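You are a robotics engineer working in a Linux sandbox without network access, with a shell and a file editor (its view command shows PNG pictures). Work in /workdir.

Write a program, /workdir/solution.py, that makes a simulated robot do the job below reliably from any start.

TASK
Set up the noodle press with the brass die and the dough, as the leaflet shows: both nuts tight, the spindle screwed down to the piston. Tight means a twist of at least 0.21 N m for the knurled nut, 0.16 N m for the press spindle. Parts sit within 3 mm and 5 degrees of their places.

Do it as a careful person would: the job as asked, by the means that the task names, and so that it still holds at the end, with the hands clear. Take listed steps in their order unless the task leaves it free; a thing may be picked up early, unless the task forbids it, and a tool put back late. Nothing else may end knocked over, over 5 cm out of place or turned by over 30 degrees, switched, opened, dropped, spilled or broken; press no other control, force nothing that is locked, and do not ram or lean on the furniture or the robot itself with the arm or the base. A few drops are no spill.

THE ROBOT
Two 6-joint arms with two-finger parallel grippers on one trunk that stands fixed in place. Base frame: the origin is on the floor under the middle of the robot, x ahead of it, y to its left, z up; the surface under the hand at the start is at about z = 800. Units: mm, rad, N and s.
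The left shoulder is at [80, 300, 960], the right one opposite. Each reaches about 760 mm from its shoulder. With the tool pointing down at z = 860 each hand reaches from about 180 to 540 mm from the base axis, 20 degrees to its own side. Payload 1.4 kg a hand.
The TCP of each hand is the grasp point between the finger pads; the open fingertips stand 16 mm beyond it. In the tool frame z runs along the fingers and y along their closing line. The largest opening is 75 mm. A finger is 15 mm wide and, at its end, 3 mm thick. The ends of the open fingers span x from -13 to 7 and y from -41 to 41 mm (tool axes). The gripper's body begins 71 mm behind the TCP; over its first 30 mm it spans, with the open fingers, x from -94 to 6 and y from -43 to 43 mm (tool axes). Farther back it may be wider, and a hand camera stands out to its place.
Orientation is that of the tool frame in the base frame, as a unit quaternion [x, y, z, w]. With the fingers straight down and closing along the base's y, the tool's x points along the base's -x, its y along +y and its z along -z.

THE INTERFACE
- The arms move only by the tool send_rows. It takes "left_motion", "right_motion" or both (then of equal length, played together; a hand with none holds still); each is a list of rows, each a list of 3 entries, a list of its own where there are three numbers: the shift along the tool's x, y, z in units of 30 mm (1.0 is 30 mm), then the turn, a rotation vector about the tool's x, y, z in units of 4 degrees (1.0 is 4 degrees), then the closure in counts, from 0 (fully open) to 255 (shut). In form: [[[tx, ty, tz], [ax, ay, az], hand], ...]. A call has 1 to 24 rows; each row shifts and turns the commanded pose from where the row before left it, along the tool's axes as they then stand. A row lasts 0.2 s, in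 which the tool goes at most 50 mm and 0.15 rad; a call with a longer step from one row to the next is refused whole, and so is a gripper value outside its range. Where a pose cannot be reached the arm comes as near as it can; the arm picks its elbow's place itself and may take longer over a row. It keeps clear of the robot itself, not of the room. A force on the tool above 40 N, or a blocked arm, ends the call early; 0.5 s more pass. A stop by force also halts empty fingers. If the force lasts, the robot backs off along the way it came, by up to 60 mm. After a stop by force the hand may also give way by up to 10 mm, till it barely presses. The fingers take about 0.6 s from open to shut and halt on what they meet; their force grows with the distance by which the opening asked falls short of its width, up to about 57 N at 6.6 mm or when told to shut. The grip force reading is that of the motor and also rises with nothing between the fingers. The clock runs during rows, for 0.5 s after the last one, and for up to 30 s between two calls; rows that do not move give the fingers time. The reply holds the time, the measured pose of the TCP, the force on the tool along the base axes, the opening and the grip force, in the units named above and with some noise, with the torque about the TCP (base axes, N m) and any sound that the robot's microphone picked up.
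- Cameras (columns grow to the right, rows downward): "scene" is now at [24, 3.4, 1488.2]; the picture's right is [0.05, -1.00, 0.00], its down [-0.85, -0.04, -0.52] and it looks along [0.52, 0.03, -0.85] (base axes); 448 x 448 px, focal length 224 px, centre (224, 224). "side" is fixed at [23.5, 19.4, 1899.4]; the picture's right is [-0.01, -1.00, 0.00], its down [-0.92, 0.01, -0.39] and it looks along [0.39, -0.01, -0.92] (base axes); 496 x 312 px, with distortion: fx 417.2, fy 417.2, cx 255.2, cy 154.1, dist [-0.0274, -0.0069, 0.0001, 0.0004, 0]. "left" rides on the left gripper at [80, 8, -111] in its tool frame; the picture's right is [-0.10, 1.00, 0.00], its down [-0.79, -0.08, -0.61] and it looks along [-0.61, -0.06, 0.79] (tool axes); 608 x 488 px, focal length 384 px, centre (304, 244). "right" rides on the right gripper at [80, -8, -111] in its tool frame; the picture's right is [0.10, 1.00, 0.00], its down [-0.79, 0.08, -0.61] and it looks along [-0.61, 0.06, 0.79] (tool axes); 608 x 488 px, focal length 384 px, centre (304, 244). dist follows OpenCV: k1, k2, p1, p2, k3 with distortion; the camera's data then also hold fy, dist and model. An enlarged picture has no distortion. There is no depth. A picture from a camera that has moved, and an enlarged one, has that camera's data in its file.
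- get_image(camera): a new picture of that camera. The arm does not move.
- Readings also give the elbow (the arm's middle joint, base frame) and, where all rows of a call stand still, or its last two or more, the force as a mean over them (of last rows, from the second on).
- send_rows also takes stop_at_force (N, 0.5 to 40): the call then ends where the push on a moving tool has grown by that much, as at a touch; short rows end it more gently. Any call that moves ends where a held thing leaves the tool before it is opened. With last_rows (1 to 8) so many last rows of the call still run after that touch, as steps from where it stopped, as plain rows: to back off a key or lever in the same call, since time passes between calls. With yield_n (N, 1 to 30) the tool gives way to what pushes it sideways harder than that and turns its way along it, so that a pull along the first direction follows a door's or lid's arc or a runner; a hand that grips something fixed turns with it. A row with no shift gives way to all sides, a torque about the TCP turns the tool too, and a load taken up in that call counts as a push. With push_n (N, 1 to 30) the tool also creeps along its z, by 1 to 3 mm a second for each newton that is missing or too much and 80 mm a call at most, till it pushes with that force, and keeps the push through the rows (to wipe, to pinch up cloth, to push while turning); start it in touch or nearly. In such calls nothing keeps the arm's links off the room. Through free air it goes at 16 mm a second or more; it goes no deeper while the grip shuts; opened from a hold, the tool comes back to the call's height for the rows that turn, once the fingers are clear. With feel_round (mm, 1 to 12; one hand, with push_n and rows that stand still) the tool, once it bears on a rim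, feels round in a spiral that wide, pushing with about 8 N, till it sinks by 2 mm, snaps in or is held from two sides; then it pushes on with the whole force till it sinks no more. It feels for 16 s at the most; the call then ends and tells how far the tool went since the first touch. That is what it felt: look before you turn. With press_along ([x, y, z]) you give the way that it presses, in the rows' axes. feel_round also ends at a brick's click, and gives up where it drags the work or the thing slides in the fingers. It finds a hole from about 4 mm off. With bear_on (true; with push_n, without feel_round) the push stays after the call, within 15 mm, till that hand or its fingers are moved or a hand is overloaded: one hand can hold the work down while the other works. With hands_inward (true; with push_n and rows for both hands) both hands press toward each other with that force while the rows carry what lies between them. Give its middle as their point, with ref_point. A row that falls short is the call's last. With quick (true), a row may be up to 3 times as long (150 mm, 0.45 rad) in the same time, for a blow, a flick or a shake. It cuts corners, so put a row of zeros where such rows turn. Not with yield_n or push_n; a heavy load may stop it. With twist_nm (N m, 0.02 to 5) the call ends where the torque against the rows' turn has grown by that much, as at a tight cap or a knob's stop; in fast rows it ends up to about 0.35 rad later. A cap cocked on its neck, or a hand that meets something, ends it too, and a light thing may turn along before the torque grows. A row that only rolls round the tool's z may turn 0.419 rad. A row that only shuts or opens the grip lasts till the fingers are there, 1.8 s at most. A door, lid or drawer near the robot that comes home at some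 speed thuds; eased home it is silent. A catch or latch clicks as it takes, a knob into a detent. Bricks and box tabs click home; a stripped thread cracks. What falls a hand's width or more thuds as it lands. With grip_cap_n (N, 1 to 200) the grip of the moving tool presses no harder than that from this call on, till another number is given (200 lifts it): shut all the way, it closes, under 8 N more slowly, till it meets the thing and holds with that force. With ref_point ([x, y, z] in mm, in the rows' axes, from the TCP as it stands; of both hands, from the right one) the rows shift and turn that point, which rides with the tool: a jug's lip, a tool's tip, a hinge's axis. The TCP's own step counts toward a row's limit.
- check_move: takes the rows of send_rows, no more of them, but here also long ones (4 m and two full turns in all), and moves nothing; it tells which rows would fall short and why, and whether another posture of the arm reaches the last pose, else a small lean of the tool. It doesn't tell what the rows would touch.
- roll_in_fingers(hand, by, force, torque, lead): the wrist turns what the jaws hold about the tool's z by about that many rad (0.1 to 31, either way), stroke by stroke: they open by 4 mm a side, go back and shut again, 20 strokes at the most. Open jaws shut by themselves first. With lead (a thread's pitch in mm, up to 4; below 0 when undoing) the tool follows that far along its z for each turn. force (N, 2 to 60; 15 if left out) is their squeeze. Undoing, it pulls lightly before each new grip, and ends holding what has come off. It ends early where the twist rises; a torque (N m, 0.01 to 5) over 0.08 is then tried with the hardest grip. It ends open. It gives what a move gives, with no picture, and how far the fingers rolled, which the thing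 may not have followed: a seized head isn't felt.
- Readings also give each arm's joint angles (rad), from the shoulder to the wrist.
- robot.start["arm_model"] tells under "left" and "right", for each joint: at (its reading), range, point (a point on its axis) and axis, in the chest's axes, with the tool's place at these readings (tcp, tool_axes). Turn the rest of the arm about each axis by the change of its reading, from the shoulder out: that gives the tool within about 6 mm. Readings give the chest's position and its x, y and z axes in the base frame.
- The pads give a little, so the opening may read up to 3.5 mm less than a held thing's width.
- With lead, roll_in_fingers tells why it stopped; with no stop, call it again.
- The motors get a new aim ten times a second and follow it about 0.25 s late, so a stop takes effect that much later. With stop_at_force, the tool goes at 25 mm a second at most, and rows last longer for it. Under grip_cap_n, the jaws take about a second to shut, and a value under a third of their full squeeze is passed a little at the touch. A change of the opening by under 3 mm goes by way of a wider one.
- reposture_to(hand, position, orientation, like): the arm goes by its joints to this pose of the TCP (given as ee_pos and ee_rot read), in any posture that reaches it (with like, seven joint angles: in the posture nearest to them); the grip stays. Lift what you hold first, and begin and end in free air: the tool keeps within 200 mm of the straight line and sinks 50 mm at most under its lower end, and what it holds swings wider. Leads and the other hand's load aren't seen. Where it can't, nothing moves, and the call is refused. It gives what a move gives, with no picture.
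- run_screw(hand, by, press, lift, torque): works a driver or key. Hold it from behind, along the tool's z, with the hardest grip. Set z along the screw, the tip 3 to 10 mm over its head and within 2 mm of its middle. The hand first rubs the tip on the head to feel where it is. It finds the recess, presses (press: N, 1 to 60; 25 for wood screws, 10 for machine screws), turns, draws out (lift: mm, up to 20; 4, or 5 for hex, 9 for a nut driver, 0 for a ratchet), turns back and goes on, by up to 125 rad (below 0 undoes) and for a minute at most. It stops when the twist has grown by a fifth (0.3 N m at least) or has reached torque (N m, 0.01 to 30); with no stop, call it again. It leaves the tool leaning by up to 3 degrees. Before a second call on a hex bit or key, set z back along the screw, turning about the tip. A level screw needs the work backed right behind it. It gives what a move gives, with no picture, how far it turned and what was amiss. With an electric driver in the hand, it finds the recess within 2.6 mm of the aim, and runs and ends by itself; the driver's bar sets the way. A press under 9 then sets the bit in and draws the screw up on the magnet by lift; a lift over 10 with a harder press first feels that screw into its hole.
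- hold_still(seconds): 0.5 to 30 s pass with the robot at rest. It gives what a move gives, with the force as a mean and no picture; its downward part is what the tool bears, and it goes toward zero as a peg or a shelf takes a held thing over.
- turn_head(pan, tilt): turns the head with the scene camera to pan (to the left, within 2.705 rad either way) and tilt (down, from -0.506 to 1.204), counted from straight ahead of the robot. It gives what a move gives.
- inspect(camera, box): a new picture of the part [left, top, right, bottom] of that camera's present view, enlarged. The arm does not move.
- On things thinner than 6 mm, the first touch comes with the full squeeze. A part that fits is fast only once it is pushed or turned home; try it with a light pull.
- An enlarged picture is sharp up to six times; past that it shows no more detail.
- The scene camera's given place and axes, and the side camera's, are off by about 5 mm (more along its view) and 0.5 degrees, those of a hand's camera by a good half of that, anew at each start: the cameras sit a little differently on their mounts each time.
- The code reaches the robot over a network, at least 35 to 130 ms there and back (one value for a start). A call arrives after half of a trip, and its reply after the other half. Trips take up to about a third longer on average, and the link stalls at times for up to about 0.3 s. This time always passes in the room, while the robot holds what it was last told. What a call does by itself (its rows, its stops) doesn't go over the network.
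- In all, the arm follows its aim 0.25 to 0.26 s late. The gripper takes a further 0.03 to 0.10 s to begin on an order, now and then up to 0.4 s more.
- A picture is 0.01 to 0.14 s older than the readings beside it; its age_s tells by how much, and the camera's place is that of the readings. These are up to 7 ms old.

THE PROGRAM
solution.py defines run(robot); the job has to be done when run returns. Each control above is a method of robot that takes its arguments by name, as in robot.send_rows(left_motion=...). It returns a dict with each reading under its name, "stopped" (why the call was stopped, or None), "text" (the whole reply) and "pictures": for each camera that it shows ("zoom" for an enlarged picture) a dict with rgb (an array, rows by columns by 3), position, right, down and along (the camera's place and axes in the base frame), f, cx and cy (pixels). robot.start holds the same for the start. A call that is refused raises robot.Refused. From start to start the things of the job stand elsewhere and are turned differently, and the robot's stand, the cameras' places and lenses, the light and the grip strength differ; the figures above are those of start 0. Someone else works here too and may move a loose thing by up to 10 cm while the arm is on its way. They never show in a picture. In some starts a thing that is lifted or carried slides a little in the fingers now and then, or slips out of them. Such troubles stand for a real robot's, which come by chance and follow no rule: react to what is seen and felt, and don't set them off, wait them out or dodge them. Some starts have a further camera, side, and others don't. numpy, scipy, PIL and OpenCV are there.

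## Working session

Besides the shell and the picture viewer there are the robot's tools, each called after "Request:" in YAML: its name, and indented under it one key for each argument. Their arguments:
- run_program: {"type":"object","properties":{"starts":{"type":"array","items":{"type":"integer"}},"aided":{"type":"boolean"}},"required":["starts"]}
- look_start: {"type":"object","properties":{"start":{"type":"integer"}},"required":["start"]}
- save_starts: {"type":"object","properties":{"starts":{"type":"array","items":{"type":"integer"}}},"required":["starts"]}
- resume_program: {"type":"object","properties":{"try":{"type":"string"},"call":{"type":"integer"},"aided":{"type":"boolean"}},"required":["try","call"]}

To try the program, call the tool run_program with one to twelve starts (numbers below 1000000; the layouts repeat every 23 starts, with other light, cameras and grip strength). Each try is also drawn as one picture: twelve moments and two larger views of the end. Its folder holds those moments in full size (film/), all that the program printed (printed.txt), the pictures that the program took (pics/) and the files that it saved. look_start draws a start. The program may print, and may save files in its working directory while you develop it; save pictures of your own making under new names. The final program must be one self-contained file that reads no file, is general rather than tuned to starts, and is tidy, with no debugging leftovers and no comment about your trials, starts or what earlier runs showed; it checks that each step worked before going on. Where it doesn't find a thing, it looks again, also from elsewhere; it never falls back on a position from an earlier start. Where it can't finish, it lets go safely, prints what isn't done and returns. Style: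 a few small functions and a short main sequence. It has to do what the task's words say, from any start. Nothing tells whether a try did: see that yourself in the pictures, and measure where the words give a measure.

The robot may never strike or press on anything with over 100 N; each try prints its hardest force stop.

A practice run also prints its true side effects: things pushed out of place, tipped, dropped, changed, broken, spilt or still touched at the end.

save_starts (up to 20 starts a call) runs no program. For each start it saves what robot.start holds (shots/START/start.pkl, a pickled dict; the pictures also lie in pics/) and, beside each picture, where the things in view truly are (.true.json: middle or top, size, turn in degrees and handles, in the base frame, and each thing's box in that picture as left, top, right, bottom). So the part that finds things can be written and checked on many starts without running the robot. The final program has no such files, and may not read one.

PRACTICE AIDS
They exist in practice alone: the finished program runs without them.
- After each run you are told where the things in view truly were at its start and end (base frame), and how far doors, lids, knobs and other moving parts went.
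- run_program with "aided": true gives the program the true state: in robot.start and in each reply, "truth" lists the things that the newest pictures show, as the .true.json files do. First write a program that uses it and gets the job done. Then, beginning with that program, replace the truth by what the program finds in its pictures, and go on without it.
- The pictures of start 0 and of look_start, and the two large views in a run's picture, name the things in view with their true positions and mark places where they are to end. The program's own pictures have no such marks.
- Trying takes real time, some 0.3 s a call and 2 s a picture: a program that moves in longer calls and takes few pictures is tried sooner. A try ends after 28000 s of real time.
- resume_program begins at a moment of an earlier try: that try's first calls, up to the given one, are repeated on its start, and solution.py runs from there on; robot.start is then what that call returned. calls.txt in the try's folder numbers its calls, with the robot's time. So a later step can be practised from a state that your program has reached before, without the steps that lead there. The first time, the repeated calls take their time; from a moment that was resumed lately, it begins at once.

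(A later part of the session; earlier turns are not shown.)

View /workdir/v/a.png

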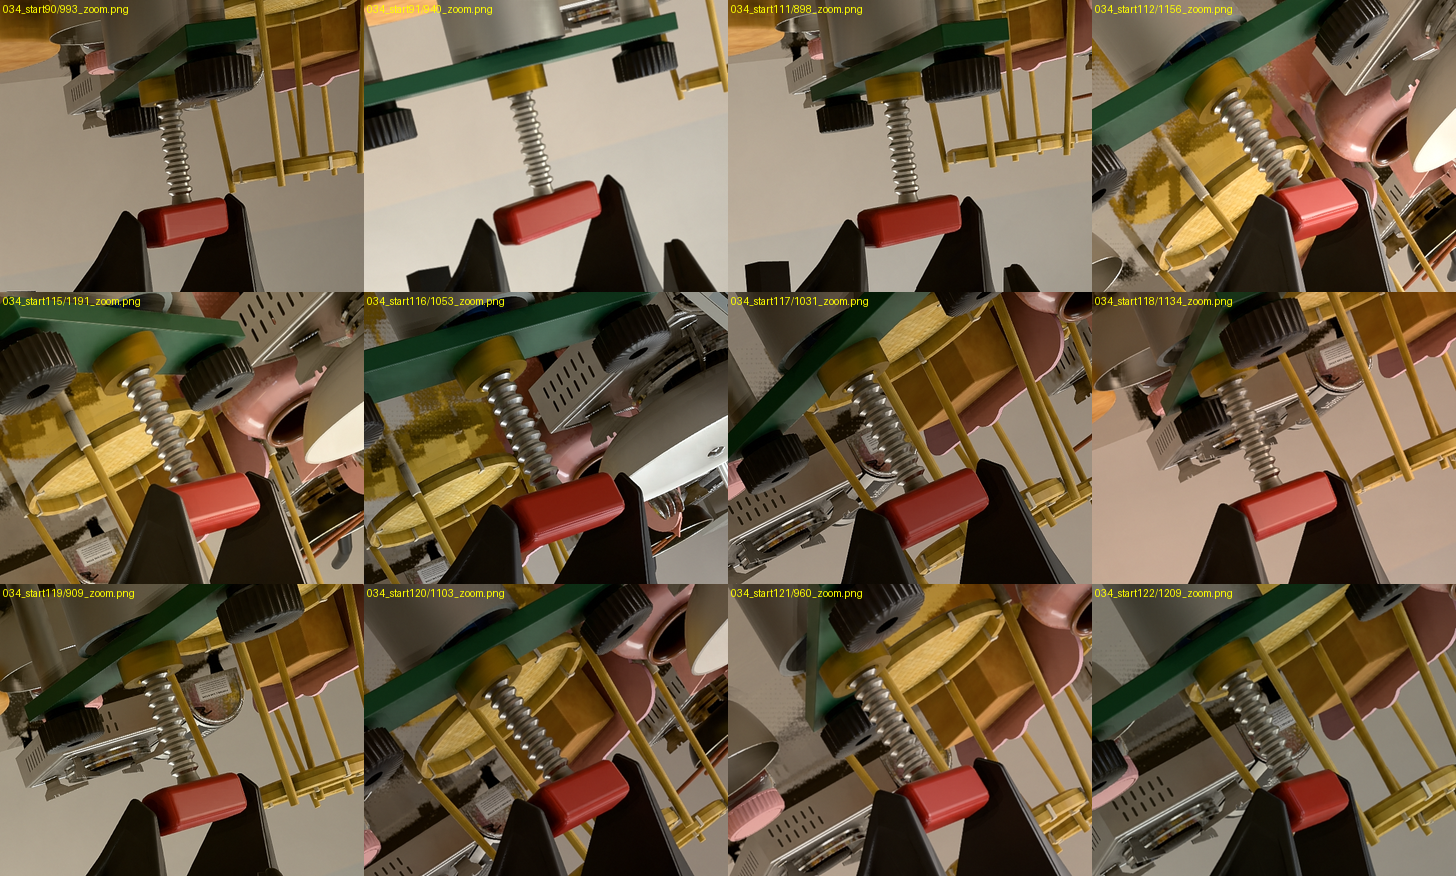

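```bash
cd /workdir && cmp solution.py runs/034_start90/solution.py && echo same; cat src/a_geometry.py src/b_parts.py src/c_belief.py
```

```text
same
"""Sets up the noodle press: die, barrel, dough, piston, yoke, both nuts, spindle.

Every part has a small solid model. Its edges are matched in the pictures, and one Kalman
filter holds the poses of the parts together with the errors of the arms and the cameras.
The top of the press is too high for an upright tool, so the hands lean and turn the nuts
and the spindle in strokes about the thread's own axis.  Units: mm, rad, N.
"""
from collections import namedtuple
from functools import cached_property

import cv2
import numpy as np
from scipy.linalg import block_diag
from scipy.spatial import ConvexHull, Delaunay
from scipy.spatial.transform import Rotation

DEG = np.pi / 180
UP = np.array([0., 0., 1.])
TABLE = 800.
ORIGIN = np.array([400., 0., 900.])     # twists are taken about this point


class Failed(Exception):
    """A step that could not be done."""


# ---------------------------------------------------------------- frames

def norm(v):
    return np.linalg.norm(v, axis=-1)


def rot(vector):
    return Rotation.from_rotvec(vector).as_matrix()


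def rotvec(R):
    return Rotation.from_matrix(R).as_rotvec()


def frame(position=(0, 0, 0), R=np.eye(3)):
    T = np.eye(4)
    T[:3, :3], T[:3, 3] = R, position
    return T


def inv(T):
    return np.linalg.inv(T)


def apply(T, points):
    return np.asarray(points, float) @ np.swapaxes(T[..., :3, :3], -1, -2) + \
        (T[:3, 3] if T.ndim == 2 else T[:, None, :3, 3])


def turned(angle):
    return frame(R=rot(angle * UP))


def raised(T, height):
    return frame(height * UP) @ T


def heading(T):
    return np.arctan2(T[1, 0], T[0, 0])


def tilt(T):
    return np.arccos(np.clip(T[2, 2], -1, 1))


def on_side(T):
    return abs(T[2, 2]) < .8


def between(A, B, share):
    turn = rotvec(B[:3, :3] @ A[:3, :3].T)
    return frame(A[:3, 3] + share * (B[:3, 3] - A[:3, 3]), rot(share * turn) @ A[:3, :3])


# ---------------------------------------------------------------- solids

def ring(x, radius, z):
    """Points and tangents along a level circle."""
    t = np.linspace(0, 2 * np.pi, 56 if radius > 10 else 20, endpoint=False)
    return np.c_[x + radius * np.cos(t), radius * np.sin(t), z + 0 * t,
                 -np.sin(t), np.cos(t), 0 * t]


def line(a, b):
    """Points and tangents along a straight edge."""
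    a, step = np.array(a, float), np.subtract(b, a)
    count = int(np.clip(norm(step) / 3, 3, 24))
    share = np.arange(1, count + 1)[:, None] / (count + 1)
    return np.c_[a + share * step, np.tile(step / norm(step), (count, 1))]


def cylinder_span(x, radius, start, way):
    """Where rays enter and leave an endless upright cylinder."""
    p, d = start[:, :2] - (x, 0), way[:, :2]
    a, b = (d * d).sum(1) + 1e-12, (p * d).sum(1)
    half = np.sqrt(np.maximum(b * b - a * ((p * p).sum(1) - radius ** 2), 0))
    return (-b - half) / a, (-b + half) / a


class Solid:
    """A convex body within planes and, if it has a radius, a cylinder; it may have bores."""

    def __init__(self, colour, planes, corners, outline, radius=0, x=0, bores=()):
        self.colour, self.planes, self.corners = colour, np.array(planes, float), corners
        self.outline, self.radius, self.x, self.bores = outline, radius, x, bores

    def edges(self, eye):
        if not self.radius:
            return self.outline
        dx, dy = eye[0] - self.x, eye[1]
        side = np.arccos(min(1, self.radius / np.hypot(dx, dy)))
        low, high = self.corners[:, 2].min(), self.corners[:, 2].max()
        feet = [(self.x + self.radius * np.cos(t), self.radius * np.sin(t))
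                for t in np.arctan2(dy, dx) + np.array([side, -side])]
        return self.outline + [line((*p, low), (*p, high)) for p in feet if high - low > 3]

    def blocks(self, start, way, length):
        rate = way @ self.planes[:, :3].T + 1e-12
        t = -(start @ self.planes[:, :3].T + self.planes[:, 3] + .05) / rate
        enter = np.where(rate < 0, t, 0).max(1).clip(0)
        leave = np.minimum(np.where(rate > 0, t, 1e4).min(1), length)
        if self.radius:
            first, last = cylinder_span(self.x, self.radius - .05, start, way)
            enter, leave = np.maximum(enter, first), np.minimum(leave, last)
        hit = leave - enter > .3
        for x, radius in self.bores:
            first, last = cylinder_span(x, radius + .05, start, way)
            hit &= (first > enter + .2) | (last < leave - .2)
        return hit

    def distance(self, points):
        depth = points @ self.planes[:, :3].T + self.planes[:, 3]
        if self.radius:
            side = norm(points[..., :2] - (self.x, 0)) - self.radius
            depth = np.stack([depth.max(-1), side], -1)
        else:
            low, high = self.corners.min(0), self.corners.max(0)
            boxed = norm(np.maximum(np.maximum(low - points, points - high), 0))
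            return np.where(boxed > 0, np.maximum(boxed, depth.max(-1)), depth.max(-1))
        return norm(depth.clip(0)) + depth.max(-1).clip(max=0)


class Bar(Solid):
    """A box with rounded edges; only its silhouette shows."""

    def __init__(self, colour, half, height, rounding):
        core = np.subtract(half, rounding)
        self.middle, self.rounding = height * UP, rounding
        outline = plate(colour, [core[:2]], height - core[2], height + core[2]).outline
        outline += [line(self.middle + core * (x, y, -1), self.middle + core * (x, y, 1))
                    for x in (-1, 1) for y in (-1, 1)]
        body = plate(colour, [core[:2] + rounding / 2], *height + np.array([-1, 1]) * (core[2] + rounding / 2))
        super().__init__(colour, body.planes, body.corners, outline)

    def edges(self, eye):
        found = []
        for edge in self.outline:
            outward = np.sign(edge[0, :3] - self.middle) * (1 - abs(edge[0, 3:]))
            normal = np.cross(edge[0, 3:], edge[0, :3] - eye)
            normal *= np.sign(normal @ outward) / norm(normal)
            if (normal * outward > -1e-6).all():
                found.append(edge + np.r_[self.rounding * normal, 0, 0, 0])
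        return found


def tube(colour, radius, low, high, bore=0, x=0, rims=(0, 1)):
    levels = [(low, high)[i] for i in rims]
    outline = [ring(x, r, z) for r in (radius, bore) if r for z in levels]
    corners = np.vstack([ring(x, radius, z)[::4, :3] for z in (low, high)])
    return Solid(colour, [(0, 0, 1, -high), (0, 0, -1, low)], corners, outline,
                 radius, x, [(x, bore)] if bore else [])


def plate(colour, quarter, low, high, bores=(), rims=(0, 1)):
    """A prism whose plan is the given quarter, mirrored both ways."""
    q = np.array(quarter, float)
    plan = np.r_[q, q[::-1] * (-1, 1), -q, q[::-1] * (1, -1)]
    levels = [(low, high)[i] for i in rims]
    outline = [ring(x, r, z) for x, r in bores for z in levels]
    for a, b in zip(plan, np.roll(plan, -1, 0)):
        outline += [line((*a, z), (*b, z)) for z in levels]
    return hull(colour, [(*p, z) for p in plan for z in (low, high)], outline, bores)


def hull(colour, corners, outline=(), bores=()):
    planes = np.unique(ConvexHull(corners).equations.round(6), axis=0)
    return Solid(colour, planes, np.array(corners, float), list(outline), bores=bores)


# ---------------------------------------------------------------- the parts

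POST, SHELF, SHOULDER, STUD = 68., 85., 174.3, 190.     # the stand: post distance and heights
FACE = [(-210, -96, 0), (210, -96, 0), (210, 55, 265), (-210, 55, 265)]     # of the leaflet


def cup(colour):
    return [tube(colour, 29.75, 6, 21, 27.5, rims=[1]), tube(colour, 29.75, 6, 9, rims=[0]),
            tube(colour, 23.5, 1.5, 6, rims=[]), tube(colour, 22.2, 0, 1.5, rims=[0])]


SHAPES = {
    'stand': [plate('green', [(89.3, 64.3)], 0, 15.8, rims=[1]),
              plate('green', [(80.8, 13.6), (20, 35.9)], SHELF - 7.5, SHELF, [(0, 24)])]
    + [solid for x in (-POST, POST) for solid in (
        tube('any', 6.95, 16, SHELF - 7.5, x=x, rims=[0]),
        tube('any', 6.95, SHELF, SHOULDER, x=x),
        tube('any', 3.8, SHOULDER, STUD, x=x, rims=[]))],
    'die': cup('brass'),
    'spare die': cup('any'),
    'barrel': [tube('any', 25.75, 0, 85, 22.65)],
    'dough': [tube('any', 21, 3, 45), tube('any', 18, 0, 48)],
    'piston': [tube('blue', 21.8, 2, 14), tube('blue', 8, 14, 33.5), tube('blue', 20, 0, 2, rims=[])],
    'yoke': [plate('green', [(80.9, 13.9)], 0, 7.9, [(-POST, 4.8), (POST, 4.8)]),
             tube('brass', 13, 7.9, 18, 7.5)],
    'nut': [tube('black', 14.6, 5, 16, rims=[0]), tube('black', 13.9, 16, 16.8, 4.1, rims=[1]),
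            tube('black', 10, 0, 5, rims=[])],
    'spindle': [Bar('red', (28, 8, 8), 76, 2.5), tube('thread', 5.3, 0, 68, rims=[])],
    'block': [plate('wood', [(40, 40)], 0, 12, rims=[1]), tube('wood', 18, 12, 45, 7.4)],
    'board': [plate('wood', [(35, 35)], 0, 8, rims=[1])],
    'leaflet': [hull('any', [(x, y, z) for x in (-210, 210) for y, z in ((-96, 0), (55, 265), (96, 0))],
                     [line(a, b) for a, b in zip(FACE, np.roll(FACE, 1, 0))])],
    'trunk': [plate('black', [(385, 172)], -100, 48)]
    + [hull('black', [(side * 300 + x, y, z) for x in (-60, 60) for y in (0, -135) for z in (0, 210)])
       for side in (-1, 1)],
}
FALLEN_NUT = SHAPES['nut'][:2] + [tube('black', 10, 0, 5, 4.1, rims=[0])]      # its foot then shows

# How to hold a part: the fingertips' height on it, its width there, the squeeze.
GRIPS = {'die': (8.5, 60, 35), 'barrel': (62, 52, 45), 'dough': (33, 42, 15), 'piston': (20, 16, 30),
         'yoke': (7.5, 26, 55), 'nut': (5.5, 29.5, 57), 'spindle': (67, 56, 50)}
FALLEN_GRIPS = {'piston': (2, 44, 30), 'spindle': (28, 13, 40)}     # by the disc, by the thread

# Where a part goes, as heights on the stand: of its foot at first touch, at release and at rest.
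FLOOR = SHELF + 3
SEATS = {'die': (SHELF, SHELF - 6, SHELF - 6), 'barrel': (SHELF + 15, FLOOR, FLOOR),
         'dough': (FLOOR + 85, FLOOR + 55, FLOOR), 'piston': (FLOOR + 85, FLOOR + 66, FLOOR + 48),
         'yoke': (STUD, SHOULDER, SHOULDER), 'nut': (STUD, STUD - 2, SHOULDER + 8),
         'spindle': (SHOULDER + 18, SHOULDER + 16, FLOOR + 82)}

# A thread's pitch, and the twist in N m that counts as tight.
THREADS = {'nut': (1.25, .21), 'spindle': (5., .16)}


def headings(first, last, step, pose=np.eye(4)):
    return [turned(angle * DEG) @ pose for angle in range(first, last, step)]


def lying(height, middle, angle=90):
    return frame((0, middle, height), rot([angle * DEG, 0, 0]))


# The ways in which things may rest on the table, apart from upright and round.
RESTS = {'stand': headings(0, 180, 5), 'yoke': headings(0, 180, 4), 'leaflet': headings(-130, -50, 2),
         'block': headings(0, 90, 6), 'board': headings(0, 90, 6), 'spindle': headings(0, 180, 9)}
TOPPLED = {'barrel': headings(0, 180, 9, lying(26, 42)), 'dough': headings(0, 180, 12, lying(21, 24)),
           'spindle': headings(0, 360, 6, lying(7, 76)), 'piston': headings(0, 360, 12, lying(26, 8, 125)),
           'nut': headings(0, 360, 15, lying(14.6, 10)), 'die': headings(0, 360, 10, lying(29.75, 13))}

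# The flat round parts may also land propped up or upside down.
DISCS = ('nut', 'die')
TUMBLED = [pose for angle, step in ((0, 360), (17, 45), (34, 30), (51, 20), (90, 15), (150, 30), (180, 360))
           for pose in headings(0, 360, step, lying(0, 0, angle))]

TIP = np.array([6.5, 0, 15.5])      # the fingers' lowest corner when the tool leans

# A finger in sections: tool z, near and far tool x, thickness.
FINGER = [(15.5, 6.5, -3, 3), (-8, 7, -23, 9), (-46, 8, -48, 26), (-70, 8, -92, 26)]


def hand_solids(opening):
    solids = [hull('black', [(x, y, z) for x in (8, -94) for y in (-62, 62) for z in (-62, -100)]),
              tube('black', 38, -250, -100, x=-42, rims=[])]
    for side in (-1, 1):
        for pair in zip(FINGER, FINGER[1:]):
            solids.append(hull('black', [(x, side * (opening / 2 + y), z)
                                         for z, near, far, thick in pair
                                         for x in (near + .7, far - .7) for y in (-.7, thick + .7)]))
    return solids


def finger_outline(opening):
    """The fingers' edges as the hand's own camera sees them."""
    inner = [(-8.3, 0, 13.1), (-25.2, 0, -10.4), (-46.2, 0, -42.4)]
    outer = [(6.3, 2.6, 13.1), (6.3, 7.1, -12.2), (6.3, 15.7, -32.4)]
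    edges = [line(*(np.add(pair, (0, opening / 2, 0)) * (1, side, 1)))
             for side in (-1, 1) for run in (inner, outer) for pair in zip(run, run[1:])]
    return [hull('black', np.r_[np.eye(3), [(0, 0, 0)]] - 500 * UP, edges)]


def hand_balls(opening, side):
    """Balls (x, y, z, radius) that fill the hand, its camera and its wrist."""
    levels = np.array([14, 8, 1, -8, -18, -30, -44, -58])
    near, far, thick = (np.interp(-levels, -np.array(FINGER)[:, 0], column)
                        for column in np.array(FINGER).T[1:])
    balls = [np.c_[x, way * (opening + thick) / 2, levels, thick / 2]
             for way in (-1, 1) for x in (near - thick / 2, far + thick / 2)]
    balls += [[(x, y, -84, 23)] for x in (-74, -12) for y in (-42, 0, 42)]
    return np.vstack(balls + [[(80, 8 * side, -114, 28), (45, 0, -120, 16), (-42, 0, -135, 45),
                               (55, 0, -72, 12), (32, 0, -40, 8)]])


# ---------------------------------------------------------------- what is known, and how well

class Belief:
    """One Gaussian over the values of all blocks (poses and arm errors)."""

    def __init__(self):
        self.blocks, self.cov = [], np.zeros((0, 0))

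    def add(self, block, sigma):
        block.slots = np.arange(len(sigma)) + len(self.cov)
        self.blocks.append(block)
        self.cov = block_diag(self.cov, np.diag(np.square(sigma)))

    def loosen(self, slots, root, keep=1.):
        self.cov[slots] *= np.reshape(keep, (-1, 1))
        self.cov[:, slots] *= keep
        self.cov[np.ix_(slots, slots)] += root @ root.T

    def root(self):
        scale = np.sqrt(np.diag(self.cov)) + 1e-12
        values, vectors = np.linalg.eigh(self.cov / np.outer(scale, scale))
        return scale[:, None] * (vectors * np.sqrt(values.clip(0)))[:, values > 1e-10]

    def values(self):
        return [block.value for block in self.blocks]

    def set(self, values, change=None):
        for block, value in zip(self.blocks, values):
            block.value = value if change is None else block.changed(value, change[block.slots])


def spread(across, along, lean=0., spin=0.):
    """Standard deviations of a pose in its own axes: two in mm, two in degrees."""
    return np.array([across, across, along, lean * DEG, lean * DEG, spin * DEG])


class Node:
    """An uncertain pose, given in the frame of its parent."""

    def __init__(self, belief, parent, value, sigma):
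        self.belief, self.parent, self.value = belief, parent, value
        belief.add(self, sigma)

    @staticmethod
    def changed(value, change):
        return value @ frame(change[:3], rot(change[3:]))

    def pose(self):
        return self.parent.pose() @ self.value if self.parent else self.value

    def jacobian(self):
        J = self.parent.jacobian() if self.parent else np.zeros((6, len(self.belief.cov)))
        T = self.pose()
        R = T[:3, :3]
        J[:, self.slots] = np.block([[R, np.cross(R.T, ORIGIN - T[:3, 3]).T], [0 * R, R]])
        return J

    def put(self, parent, pose, sigma):
        """Starts afresh from this pose in the base frame."""
        self.parent, self.value = parent, inv(parent.pose()) @ pose
        self.belief.loosen(self.slots, np.diag(sigma), keep=0.)

    def freedom(self):
        """Takes from a change of pose what a grip forbids: a held part slides only between the pads."""
        if not isinstance(self.parent, Arm):
            return np.eye(6)
        closing = np.outer(self.value[1, :3], self.value[1, :3])
        return block_diag(np.eye(3) - .85 * closing, .3 * np.eye(3) + .7 * closing)

    def loosen(self, sigma):
        self.belief.loosen(self.slots, self.freedom() * sigma)


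class Part(Node):
    def __init__(self, belief, name, kind):
        super().__init__(belief, None, np.eye(4), np.zeros(6))
        self.name, self.kind, self.grip = name, kind, GRIPS.get(kind)
        self.share, self.missed = 0., []    # how well it matched when found; where a hand missed it
        self.dropped, self.before = False, None     # its place and the head's picture before it was taken
        self.grasps = []                    # the hands and directions with which picking it up failed

    @property
    def solids(self):
        return FALLEN_NUT if self.kind == 'nut' and tilt(self.pose()) > 1 else SHAPES[self.kind]

    @property
    def known(self):
        return self.parent is not None

    def corners(self):
        return np.vstack([solid.corners for solid in self.solids])

    def middle(self):
        return apply(self.pose(), (self.corners().min(0) + self.corners().max(0)) / 2)

    def lose(self):
        self.parent, self.dropped = None, True

    def doubt(self):
        """Forgets where the part is, and makes that spot count less in the next search."""
        self.missed.append(self.middle())
        self.parent = None
```

```bash
cd /workdir && cat src/e_arm.py src/f_cell.py
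```

```text
# ---------------------------------------------------------------- the arms

JOINTS = [0, 1, 3, 4, 5, 6]
FRICTION = np.array([6, 24, 18, 22, 18, 16]) * 1e-3     # how far each joint trails its aim
PLAY = np.full(6, .12 * DEG)                            # what the calibration leaves unexplained
PARKED = np.array([-.5, -.45, 1.95, 1.15, .82, -1.65])  # aside, the camera toward the middle


class Arm:
    """One arm: its kinematics, its estimated errors, and the rows that move it."""

    def __init__(self, robot, belief, name):
        self.robot, self.belief, self.name = robot, belief, name
        self.side = 1 if name == 'left' else -1
        model, chest = robot.start['arm_model'][name], robot.start['chest position']
        self.home, self.range = np.array(model['at'])[JOINTS], np.array(model['range'])[JOINTS]
        self.points = np.array(model['point'])[JOINTS] + chest
        self.axes = np.array(model['axis'])[JOINTS]
        self.axes /= norm(self.axes)[:, None]
        self.tool = frame(np.add(model['tcp'], chest), rot(rotvec(np.transpose(model['tool_axes']))))
        self.value = np.zeros(18)                       # per joint: zero error, sag, play
        belief.add(self, np.r_[np.array([1, 2, 2, 3, 3, 3]) * DEG, np.full(6, .002), PLAY])
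        self.q, self.closure, self.held = self.home, 0, None
        self.checked, self.adrift = False, False
        self.leads = np.array([-FRICTION, FRICTION])    # aim less reading, going down and going up
        self.read(robot.start)
        self.aim, self.parked = self.chain(np.array([self.q, PARKED]))[0]
        self.mount = inv(self.aim) @ camera_pose(robot.start['pictures'][name])
        self.camera = Node(belief, self, self.mount, spread(2, 2.5, .3, .3))
        self.camera.cast = colour_cast(robot.start['pictures'][name]['rgb'])
        fingers = Node(belief, self, np.eye(4), spread(.3, .5))
        fingers.kind, fingers.solids = 'fingers', finger_outline(self.opening)
        fit(View(robot.start['pictures'][name], self.camera), [fingers])

    def chain(self, q):
        """The tool's pose and the joints' points and axes, for one or many sets of angles."""
        turn = (np.atleast_2d(q) - self.home)[:, :, None, None]
        T, points, axes = np.tile(np.eye(4), (len(turn), 1, 1)), [], []
        for j, (point, axis) in enumerate(zip(self.points, self.axes)):
            points.append(T[:, :3, :3] @ point + T[:, :3, 3])
            axes.append(T[:, :3, :3] @ axis)
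            K, link = np.cross(np.eye(3), axis), np.tile(np.eye(4), (len(turn), 1, 1))
            link[:, :3, :3] += np.sin(turn[:, j]) * K + (1 - np.cos(turn[:, j])) * (K @ K)
            link[:, :3, 3] = point - link[:, :3, :3] @ point
            T = T @ link
        result = T @ self.tool, np.stack(points, 1), np.stack(axes, 1)
        return result if np.ndim(q) == 2 else [item[0] for item in result]

    def load(self, q):
        """Roughly the torque of the arm's own weight on each joint, N m."""
        _, points, axes = self.chain(q)
        arms = points[..., None, 1:, :] - points[..., :, None, :]
        masses = np.triu(np.tile([.5, 1., .8, .5, .6], (6, 1)))
        return .0098 * (np.cross(arms, -UP) * axes[..., None, :] * masses[..., None]).sum((-1, -2))

    def true(self, q):
        return q + self.value[:6] + self.value[6:12] * self.load(q) + self.value[12:]

    def solve(self, poses, start=None):
        """The angles that give these poses, and by how much they fall short."""
        poses = np.reshape(poses, (-1, 4, 4))
        q = np.tile(self.home if start is None else start, (len(poses), 1))
        if start is None:
            dx, dy = (poses[:, :2, 3] - 120 * poses[:, :2, 2] - self.points[0, :2]).T
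            q[:, 0] = np.arctan2(dy, dx) * self.axes[0, 2]
        for _ in range(25):
            T, points, axes = self.chain(q)
            miss = np.c_[poses[:, :3, 3] - T[:, :3, 3],
                         200 * rotvec(poses[:, :3, :3] @ np.swapaxes(T[:, :3, :3], 1, 2))]
            if norm(miss).max() < .01:
                break
            J = np.concatenate([np.cross(axes, T[:, None, :3, 3] - points), 200 * axes], 2)
            step = np.linalg.solve(J @ np.swapaxes(J, 1, 2) + 30 * np.eye(6), J @ miss[..., None])[..., 0]
            q = np.clip(q + step / np.maximum(abs(step).max(1, keepdims=True) / .5, 1), *self.range.T)
        return q, norm(miss)

    def angles(self, poses, start=None):
        """The readings at which the tool truly has these poses, and the room left to the limits."""
        q, miss = self.solve(poses, start)
        q = 2 * q - self.true(q)
        low = np.maximum(self.range[:, 0], [-9, -9, .45, -9, .25, -9])
        high = np.minimum(self.range[:, 1], [9, 9, 2.7, 1.47, 2.9, 9])
        return q, np.where(miss < .5, np.minimum(q - low, high - q).min(1), -1)

    @staticmethod
    def changed(value, change):
        return value + change

    def pose(self):
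        if self.cached[0] is not self.value:
            self.cached = self.value, self.chain(self.true(self.q))
        return self.cached[1][0]

    def corners(self):
        return np.vstack([solid.corners for solid in self.solids])

    def jacobian(self):
        self.pose()
        _, points, axes = self.cached[1]
        twists = np.c_[np.cross(axes, ORIGIN - points), axes].T
        J = np.zeros((6, len(self.belief.cov)))
        J[:, self.slots] = np.c_[twists, twists * self.load(self.q), twists]
        return J

    def locate(self, reading, joints=None):
        """Takes in a reading of the tool's pose and, if given, the coarser one of the joints."""
        q = self.solve(reading, self.q)[0][0]
        if joints is not None:
            T, points, axes = self.chain(q)
            J = np.c_[np.cross(axes, T[:3, 3] - points), 70 * axes]
            q = q + np.linalg.solve(J @ J.T / 150 ** 2 + np.eye(6), np.array(joints)[JOINTS] - q)
        keep = np.exp(-abs(q - self.q) / .2 - 1e-3)
        self.belief.loosen(self.slots[12:], np.diag(PLAY * np.sqrt(1 - keep ** 2)), keep)
        self.q, self.value, self.cached = q, self.value * np.r_[np.ones(12), keep], (None, None)

    def read(self, reply):
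        def own(key):
            return np.array(reply[f'{self.name}_{key}'], float)
        self.locate(frame(own('ee_pos'), Rotation.from_quat(own('ee_rot')).as_matrix()), own('joint angles'))
        self.force, self.torque = own('ft_force'), own('ft_torque')
        self.opening = float(own('opening'))
        self.solids = hand_solids(round(self.opening))

    def rows_to(self, aims):
        """Rows that lead the commanded pose through these poses, in steps that are allowed."""
        rows, passed = [], [self.aim]
        for aim in aims:
            start = passed[-1]
            whole = inv(start) @ aim
            count = int(max(norm(whole[:3, 3]) / 48, norm(rotvec(whole[:3, :3])) / .145)) + 1
            for k in range(1, count + 1):
                passed.append(between(start, aim, k / count))
                step = inv(passed[-2]) @ passed[-1]
                rows.append([(step[:3, 3] / 30).tolist(), (rotvec(step[:3, :3]) / (4 * DEG)).tolist(),
                             int(self.closure)])
        return rows, passed

    def send(self, aims, **options):
        """Plays commanded poses, one a row. Returns why the arm stopped early, or None."""
        rows, passed = self.rows_to(aims)
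        for first in range(0, len(rows), 24):
            reply = self.robot.send_rows(**{self.name + '_motion': rows[first:first + 24]}, **options)
            self.read(reply)
            self.aim = passed[min(first + 24, len(rows))]
            stopped = reply['stopped'] or ('out of reach' if 'out of reach' in reply['text'] else None)
            if stopped:
                break
        if stopped or self.adrift:
            self.resync()
        if self.held and self.closure == 255 and (self.opening < 6 or 'left the tool' in str(stopped)):
            part, self.held = self.held, None
            part.lose()
            raise Failed(f'the {part.name} slipped out')
        return stopped

    def follow(self, path, rest=2, free=True, **options):
        """Moves along joint angles, one set a row, each joint led by what its friction takes.
        A move in free air also teaches how much that is."""
        aims, start, way = [], self.q, np.zeros(6)
        for step, q in zip(np.diff([start, *path], axis=0), path):
            way = np.clip(way + step / .004, -1, 1)
            lead = self.leads.mean(0) + way * np.ptp(self.leads, axis=0) / 2
            aims.append(np.clip(q + lead, self.range[:, 0] + .01, self.range[:, 1] - .01))
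        stopped = self.send(self.chain(np.array(aims + aims[-1:] * rest))[0], **options)
        if free and not stopped:
            way = np.where(abs(way) == 1, way, np.sign(self.q - start) * (abs(self.q - start) > .006))
            self.leads += .4 * (way == [[-1], [1]]) * (aims[-1] - self.q - self.leads).clip(-.03, .03)
            half = np.clip(np.ptp(self.leads, axis=0) / 2, .6 * FRICTION, 1.8 * FRICTION)
            self.leads = self.leads.mean(0).clip(-.015, .015) + np.array([-half, half])
            if abs(path[-1] - self.q).max() > .025:
                self.resync()
        return stopped

    def sweep(self, stations, speed=40., **options):
        """Moves through sets of joint angles, easing in and out; speed is in mm a row."""
        stations = np.vstack([self.q, stations])
        poses = self.chain(stations)[0]
        turns = norm(rotvec(poses[1:, :3, :3] @ np.swapaxes(poses[:-1, :3, :3], 1, 2)))
        lengths = np.maximum(norm(np.diff(poses[:, :3, 3], axis=0)), 330 * turns) + 1e-6
        marks = np.r_[0, np.cumsum(lengths)]
        count = int(marks[-1] / speed) + 2
        pace = np.cumsum(np.minimum(np.minimum(np.arange(count), np.arange(count)[::-1]) + .7, 2))
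        path = np.array([np.interp(pace / pace[-1] * marks[-1], marks, q) for q in stations.T]).T
        return self.follow(path, **options)

    def glide(self, goal, speed=15., **options):
        """Moves the tool straight to a pose, or as near as the joints allow."""
        start = self.pose()
        count = int(norm(goal[:3, 3] - start[:3, 3]) / 25) + 1
        path, _ = self.angles([between(start, goal, k / count) for k in range(1, count + 1)], self.q)
        return self.sweep(path, speed, **options)

    def facing(self, point, distance):
        """Angles at which the tool points outward and down at a point."""
        dx, dy, _ = point - self.points[0]
        return self.solve(frame(point, leaning(np.arctan2(dy, dx), 35 * DEG)) @ frame(-distance * UP))[0][0]

    def above(self, q, height):
        """These readings with the fingertips higher by the shoulder alone."""
        T, points, axes = self.chain(q)
        return q + np.eye(6)[1] * height / np.cross(axes[1], apply(T, TIP) - points[1])[2]

    def rise(self, height, speed=8., **options):
        """Moves up or down by the shoulder alone; friction keeps the other joints where they are."""
        path = np.linspace(self.q, self.above(self.q, height), int(abs(height) / speed) + 2)
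        return self.follow(path[1:], **options)

    def nudge(self, change):
        """Shifts some joints a little. They stick and slip, so each backs off and comes in anew."""
        goal, back = self.q + change, -.022 * np.sign(abs(change))
        return self.follow([goal + back, goal + back, goal + back / 2, goal])

    def wiggle(self, centre, radius):
        """Circles the wrist round some readings while the shoulder keeps pressing, so that a held
        part finds its seat."""
        middle = self.solve(self.aim, self.q)[0][0]
        middle[3:5] = (centre + self.leads.mean(0))[3:5]
        row = np.arange(1, 25)[:, None]
        size = np.interp(row, [0, 2, 15, 23], [0, 1, 1, 0]) * (FRICTION + radius / 185)
        circle = np.eye(6)[3] * np.cos(row * np.pi / 4) + np.eye(6)[4] * np.sin(row * np.pi / 4)
        self.send(self.chain(middle + size * circle)[0])

    def resync(self):
        """Gives the arm an absolute aim where it stands. Rows only add to the aim, which a stop
        or a pose near the joints' limits shifts unseen."""
        self.aim = self.chain(self.q + self.leads.mean(0))[0]
        try:
            self.read(self.robot.reposture_to(
                hand=self.name, position=self.aim[:3, 3].tolist(), like=np.insert(self.q, 2, 0).tolist(),
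                orientation=Rotation.from_matrix(self.aim[:3, :3]).as_quat().tolist()))
            self.adrift = False
        except self.robot.Refused:                      # too near the body; once more after the next move
            self.adrift = True

    def grip(self, opening, force=200):
        self.closure = round(255 * (1 - np.clip(opening / 75, 0, 1)))
        self.send([self.aim], grip_cap_n=force)

    def offset(self, tool, points):
        """By how much some points of the tool would miss their places in the pose `tool` if the
        shoulder alone lowered it, and the turns of the other joints that would mend that."""
        goal, q = apply(tool, points), self.true(self.q)
        for _ in range(3):
            q = self.above(q, (goal - apply(self.chain(q)[0], points))[:, 2].mean())
        T, pivots, axes = self.chain(q)
        miss = (goal - apply(T, points)) * (1, 1, .4)
        rates = (np.cross(axes[:, None], apply(T, points) - pivots[:, None]) * (1, 1, .4)).reshape(6, -1)
        rates -= np.outer(rates[:, 2::3].sum(1) / rates[1, 2::3].sum(), rates[1])
        rates[[0, 2, 5]] *= len(points) > 1
        change = np.linalg.solve(rates @ rates.T + 100 * np.eye(6), rates @ miss.ravel())
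        return norm(miss).max(), change, abs(change) * norm(rates) / np.sqrt(len(points))

    def line_up(self, tool, points, tolerance):
        """Sets the arm so that the shoulder alone would lower some points of the tool to their goal."""
        level = apply(self.pose(), TIP)[2]
        for attempt in range(9):
            miss, change, effect = self.offset(tool, points)
            if miss < tolerance * (1 + .1 * attempt):
                break
            q = self.q + change.clip(-.08, .08) * (effect >= min(.5 * tolerance, effect.max()))
            sunk = level - apply(self.chain(self.true(q))[0], TIP)[2]
            if self.nudge((self.above(q, sunk) if abs(sunk) > 3 else q) - self.q):
                break


def camera_pose(picture):
    axes = np.c_[picture['right'], picture['down'], picture['along']]
    return frame(picture['position'], rot(rotvec(axes)))


def leaning(azimuth, lean):
    """The tool pointing down and, by `lean`, toward `azimuth`; the fingers close level."""
    return rot(azimuth * UP) @ rot([0, np.pi - lean, 0])



# ---------------------------------------------------------------- the work cell

SIGHT = np.array([-.36, 0, .93])        # a hand camera's line of sight clear of the fingers
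SEEN = .15                              # the share of its edges that a part shows at the least


class Cell:
    """The robot, the things before it, and the ways to see them and to move among them."""

    def __init__(self, robot):
        self.robot, self.belief = robot, Belief()
        self.lenses, self.busy, self.absent = robot.start['pictures'], None, set()
        self.footing = []                   # points where things have stood, so on the table
        self.table = Node(self.belief, None, raised(np.eye(4), TABLE), spread(0, 1.5))
        self.arms = [Arm(robot, self.belief, name) for name in ('left', 'right')]
        self.parts = {name: Part(self.belief, name, name.replace('second ', ''))
                      for name in (*SHAPES, 'second nut')}
        self.parts['trunk'].put(self.table, self.table.pose() @ turned(np.pi / 2), np.zeros(6))
        robot.turn_head(pan=0., tilt=1.)
        picture = robot.get_image(camera='scene')['pictures']['scene']
        self.head = Node(self.belief, None, camera_pose(picture), spread(4, 6, .5, .5))
        self.head.cast = colour_cast(picture['rgb'])

    def known(self, but=()):
        return [part for part in self.parts.values() if part.known and part not in but]

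    def around(self, *parts):
        """All that may hide these parts."""
        return self.known(but=parts) + self.arms

    def view(self, arm=None, points=None):
        """A picture from a hand or the head, enlarged to hold the points if any are given."""
        name, camera = (arm.name, arm.camera) if arm else ('scene', self.head)
        if points is None:
            picture = self.robot.get_image(camera=name)['pictures'][name]
            camera.cast = .7 * camera.cast + .3 * colour_cast(picture['rgb'])
        else:
            lens, seen = self.lenses[name], apply(inv(camera.pose()), points)
            size = np.array(lens['rgb'].shape[1::-1])
            pixels = size / 2 + lens['f'] * seen[:, :2] / np.maximum(seen[:, 2:], 1)
            half = size / 2 * np.clip(((np.ptp(pixels, axis=0) + 16) / size).max(), 1 / 6, 1)
            middle = np.clip((pixels.min(0) + pixels.max(0)) / 2, half, size - half)
            box = np.r_[np.ceil(middle - half), middle + half].astype(int).tolist()
            picture = self.robot.inspect(camera=name, box=box)['pictures']['zoom']
        if arm:
            arm.locate(camera_pose(picture) @ inv(arm.mount))
        return View(picture, camera)

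    def mosaic(self):
        """A sharp picture of the work area, put together from close-ups by the head."""
        lens = self.lenses['scene']
        size = np.array(lens['rgb'].shape[1::-1])
        seen = apply(inv(self.head.pose()), [(x, y, TABLE) for x in (170, 760) for y in (-530, 530)])
        pixels = np.clip(size / 2 + lens['f'] * seen[:, :2] / seen[:, 2:], 0, size)
        side = size // 5
        count = np.ceil(np.ptp(pixels, axis=0) / side).clip(1, 5).astype(int)
        first = np.clip((pixels.min(0) + pixels.max(0) - count * side) / 2, 0, size - count * side).astype(int)
        corners = [[first + side * (i, j) for i in range(count[0])] for j in range(count[1])]
        tiles = [[self.robot.inspect(camera='scene', box=np.r_[c, c + side].tolist())['pictures']['zoom']
                  for c in row] for row in corners]
        rgb = np.vstack([np.hstack([tile['rgb'] for tile in row]) for row in tiles])
        return View(dict(tiles[0][0], rgb=rgb), self.head)

    def match(self, view, parts, need=.2, stray=np.zeros(6)):
        return fit(view, list(dict.fromkeys(parts)), self.around(*parts), need, stray)

    def look(self, arm, *parts, stray=np.zeros(6)):
        """Corrects the belief by a hand's picture of these parts; tells whether the first was there."""
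        return self.match(self.view(arm), parts, stray=stray) >= SEEN

    def press(self):
        """The stand and what is on it."""
        stand = self.parts['stand']
        return [part for part in self.parts.values() if stand in (part, part.parent)]

    def gaps(self, points, ignore=()):
        """How far each point is from the nearest thing."""
        gaps = np.full(points.shape[:-1], 85.)
        bodies = [(part, part.pose()) for part in self.known(but=ignore)]
        for part, pose in bodies + [(arm, arm.parked) for arm in self.arms if arm not in ignore]:
            local, corners = apply(inv(pose), points), part.corners()
            near = ((local > corners.min(0) - 100) & (local < corners.max(0) + 100)).all(-1)
            for solid in part.solids if near.any() else ():
                margin = 45 * (part in self.arms)           # the robot keeps its arms apart
                gaps[near] = np.minimum(gaps[near], solid.distance(local[near]) - margin)
        return gaps

    def clearance(self, arm, q, opening, ignore=(), load=True):
        """For each set of readings, the least gap between the arm with its load and the rest."""
        tool, joints, _ = arm.chain(arm.true(q))
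        balls = hand_balls(opening, arm.side)
        if arm.held and load:
            corners = apply(arm.held.value, arm.held.corners())
            balls = np.r_[balls, np.c_[corners, np.ones(len(corners))]]
        links = [joints[:, 4], joints[:, 3]] + [joints[:, 3] + k * (joints[:, 2] - joints[:, 3])
                                                for k in (.25, .5)]
        points = np.concatenate([apply(tool, balls[:, :3]), np.stack(links, 1)], 1)
        if not load:                                # at work the fingers may be just above things
            points[:, :32, 2] += np.tile([10, 8, 5, 2, 0, 0, 0, 0], 4)
        gaps = np.minimum(self.gaps(points, (arm, arm.held, *ignore)), points[..., 2] - self.table.pose()[2, 3])
        return (gaps - np.r_[balls[:, 3], np.full(len(links), 45)]).min(1)

    def vantage(self, arm, middle, distance, like=None, ignore=()):
        """Readings, near to `like`, from which the hand's camera has a free view of a point."""
        turns = [leaning(azimuth, lean) for lean in UPRIGHT for azimuth in AZIMUTHS]
        tools = np.array([frame(middle - R @ (distance * SIGHT + arm.mount[:3, 3]), R) for R in turns])
        q, room = arm.angles(tools)
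        if room.max() <= 0:
            raise Failed(f'the {arm.name} hand cannot reach')
        q, eyes = q[room > 0], apply(tools[room > 0], arm.mount[None, :3, 3])
        sight = self.gaps(middle + np.linspace(.1, .9, 17)[:, None] * (eyes - middle), (arm, arm.held, *ignore))
        cost = norm(q - (arm.q if like is None else like)) + (12 - sight.min(1)).clip(0) / 15 \
            + (30 - self.clearance(arm, q, arm.opening)).clip(0) / 8
        return q[cost.argmin()]

    def route(self, arm, goal):
        """The best of some ways over and round things to these readings."""
        best = np.inf, None
        for rise, fall, fold in np.ndindex(5, 5, 4):
            up = np.eye(6)[1] * -.15
            stations = np.array([arm.q, arm.q + rise * up, goal + fall * up, goal])
            stations[1:3, 1:3] += [(0, 0), (-.2, .2), (-.4, .4), (0, -.25)][fold]
            path = np.vstack([np.linspace(a, b, n, endpoint=False) for a, b, n in
                              zip(stations, stations[1:], (5, 16, 5))] + [goal])
            steps = norm(np.diff(arm.chain(path)[0][:, :3, 3], axis=0))
            if steps.sum() > best[0] or ((path < arm.range[:, 0]) | (path > arm.range[:, 1])).any():
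                continue
            gaps = self.clearance(arm, path, arm.opening)
            cost = steps.sum() + steps @ (35 - np.minimum(gaps[1:], gaps[:-1])).clip(0) ** 2 / 30
            if cost < best[0] and gaps.min() >= min(3, gaps[0] - 1, gaps[-1] - 1):
                best = cost, path
        if best[1] is None:
            raise Failed(f'the {arm.name} hand finds no free way')
        return best[1][1:]

    def travel(self, arm, goal, speed=40.):
        path, arm.adrift = self.route(arm, goal), True
        stopped = arm.sweep(path, speed)
        if stopped == 'out of reach':
            arm.sweep(self.route(arm, goal), speed)
        elif stopped:
            raise Failed(f'the {arm.name} hand was stopped on its way')

    def park(self, arm):
        """Takes an arm aside, to where its camera watches the press."""
        q = PARKED + np.random.default_rng(0).uniform(-1, 1, (6000, 6)) * (.2, .2, .3, .25, .5, .3)
        cost, tools = norm(q - PARKED) / 8, arm.chain(arm.true(q))[0]
        if self.parts['stand'].known:
            seen = apply(inv(tools), [apply(self.parts['stand'].pose(), 170 * UP)])[:, 0]
            sight = seen - arm.mount[:3, 3]
            cost += norm(sight / norm(sight)[:, None] - (-.28, 0, .96)) - norm(seen).clip(max=350) / 1500
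        if norm(q[cost.argmin()] - arm.q) > .25:
            self.travel(arm, q[cost.argmin()])
        arm.parked = arm.pose()
        if self.busy is arm:
            self.busy = None

    def watch(self, arm, part, place, stray=np.zeros(6)):
        """Corrects the belief by a close-up, from a hand or the head, of a part and its place."""
        points = np.r_[apply(part.pose(), part.corners()), [place]]
        points = np.r_[points + 18, points - 18]
        return self.match(self.view(arm, points), [part, *self.press()], stray=stray) >= SEEN

    def use(self, arm):
        """Clears the other arm away; an arm's first job is to look at the stand, to learn its errors."""
        other, stand = self.arms[arm is self.arms[0]], self.parts['stand']
        if self.busy is not arm:
            self.park(other)
            self.look(other, *self.press())
        self.busy = arm
        if not arm.checked:
            like = arm.facing(stand.pose()[:3, 3] + 250 * UP, 200)
            self.travel(arm, self.vantage(arm, stand.middle(), 380, like, self.press()))
            if not self.look(arm, *self.press()):
                raise Failed('the stand is not where it was')
            arm.checked = True
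```

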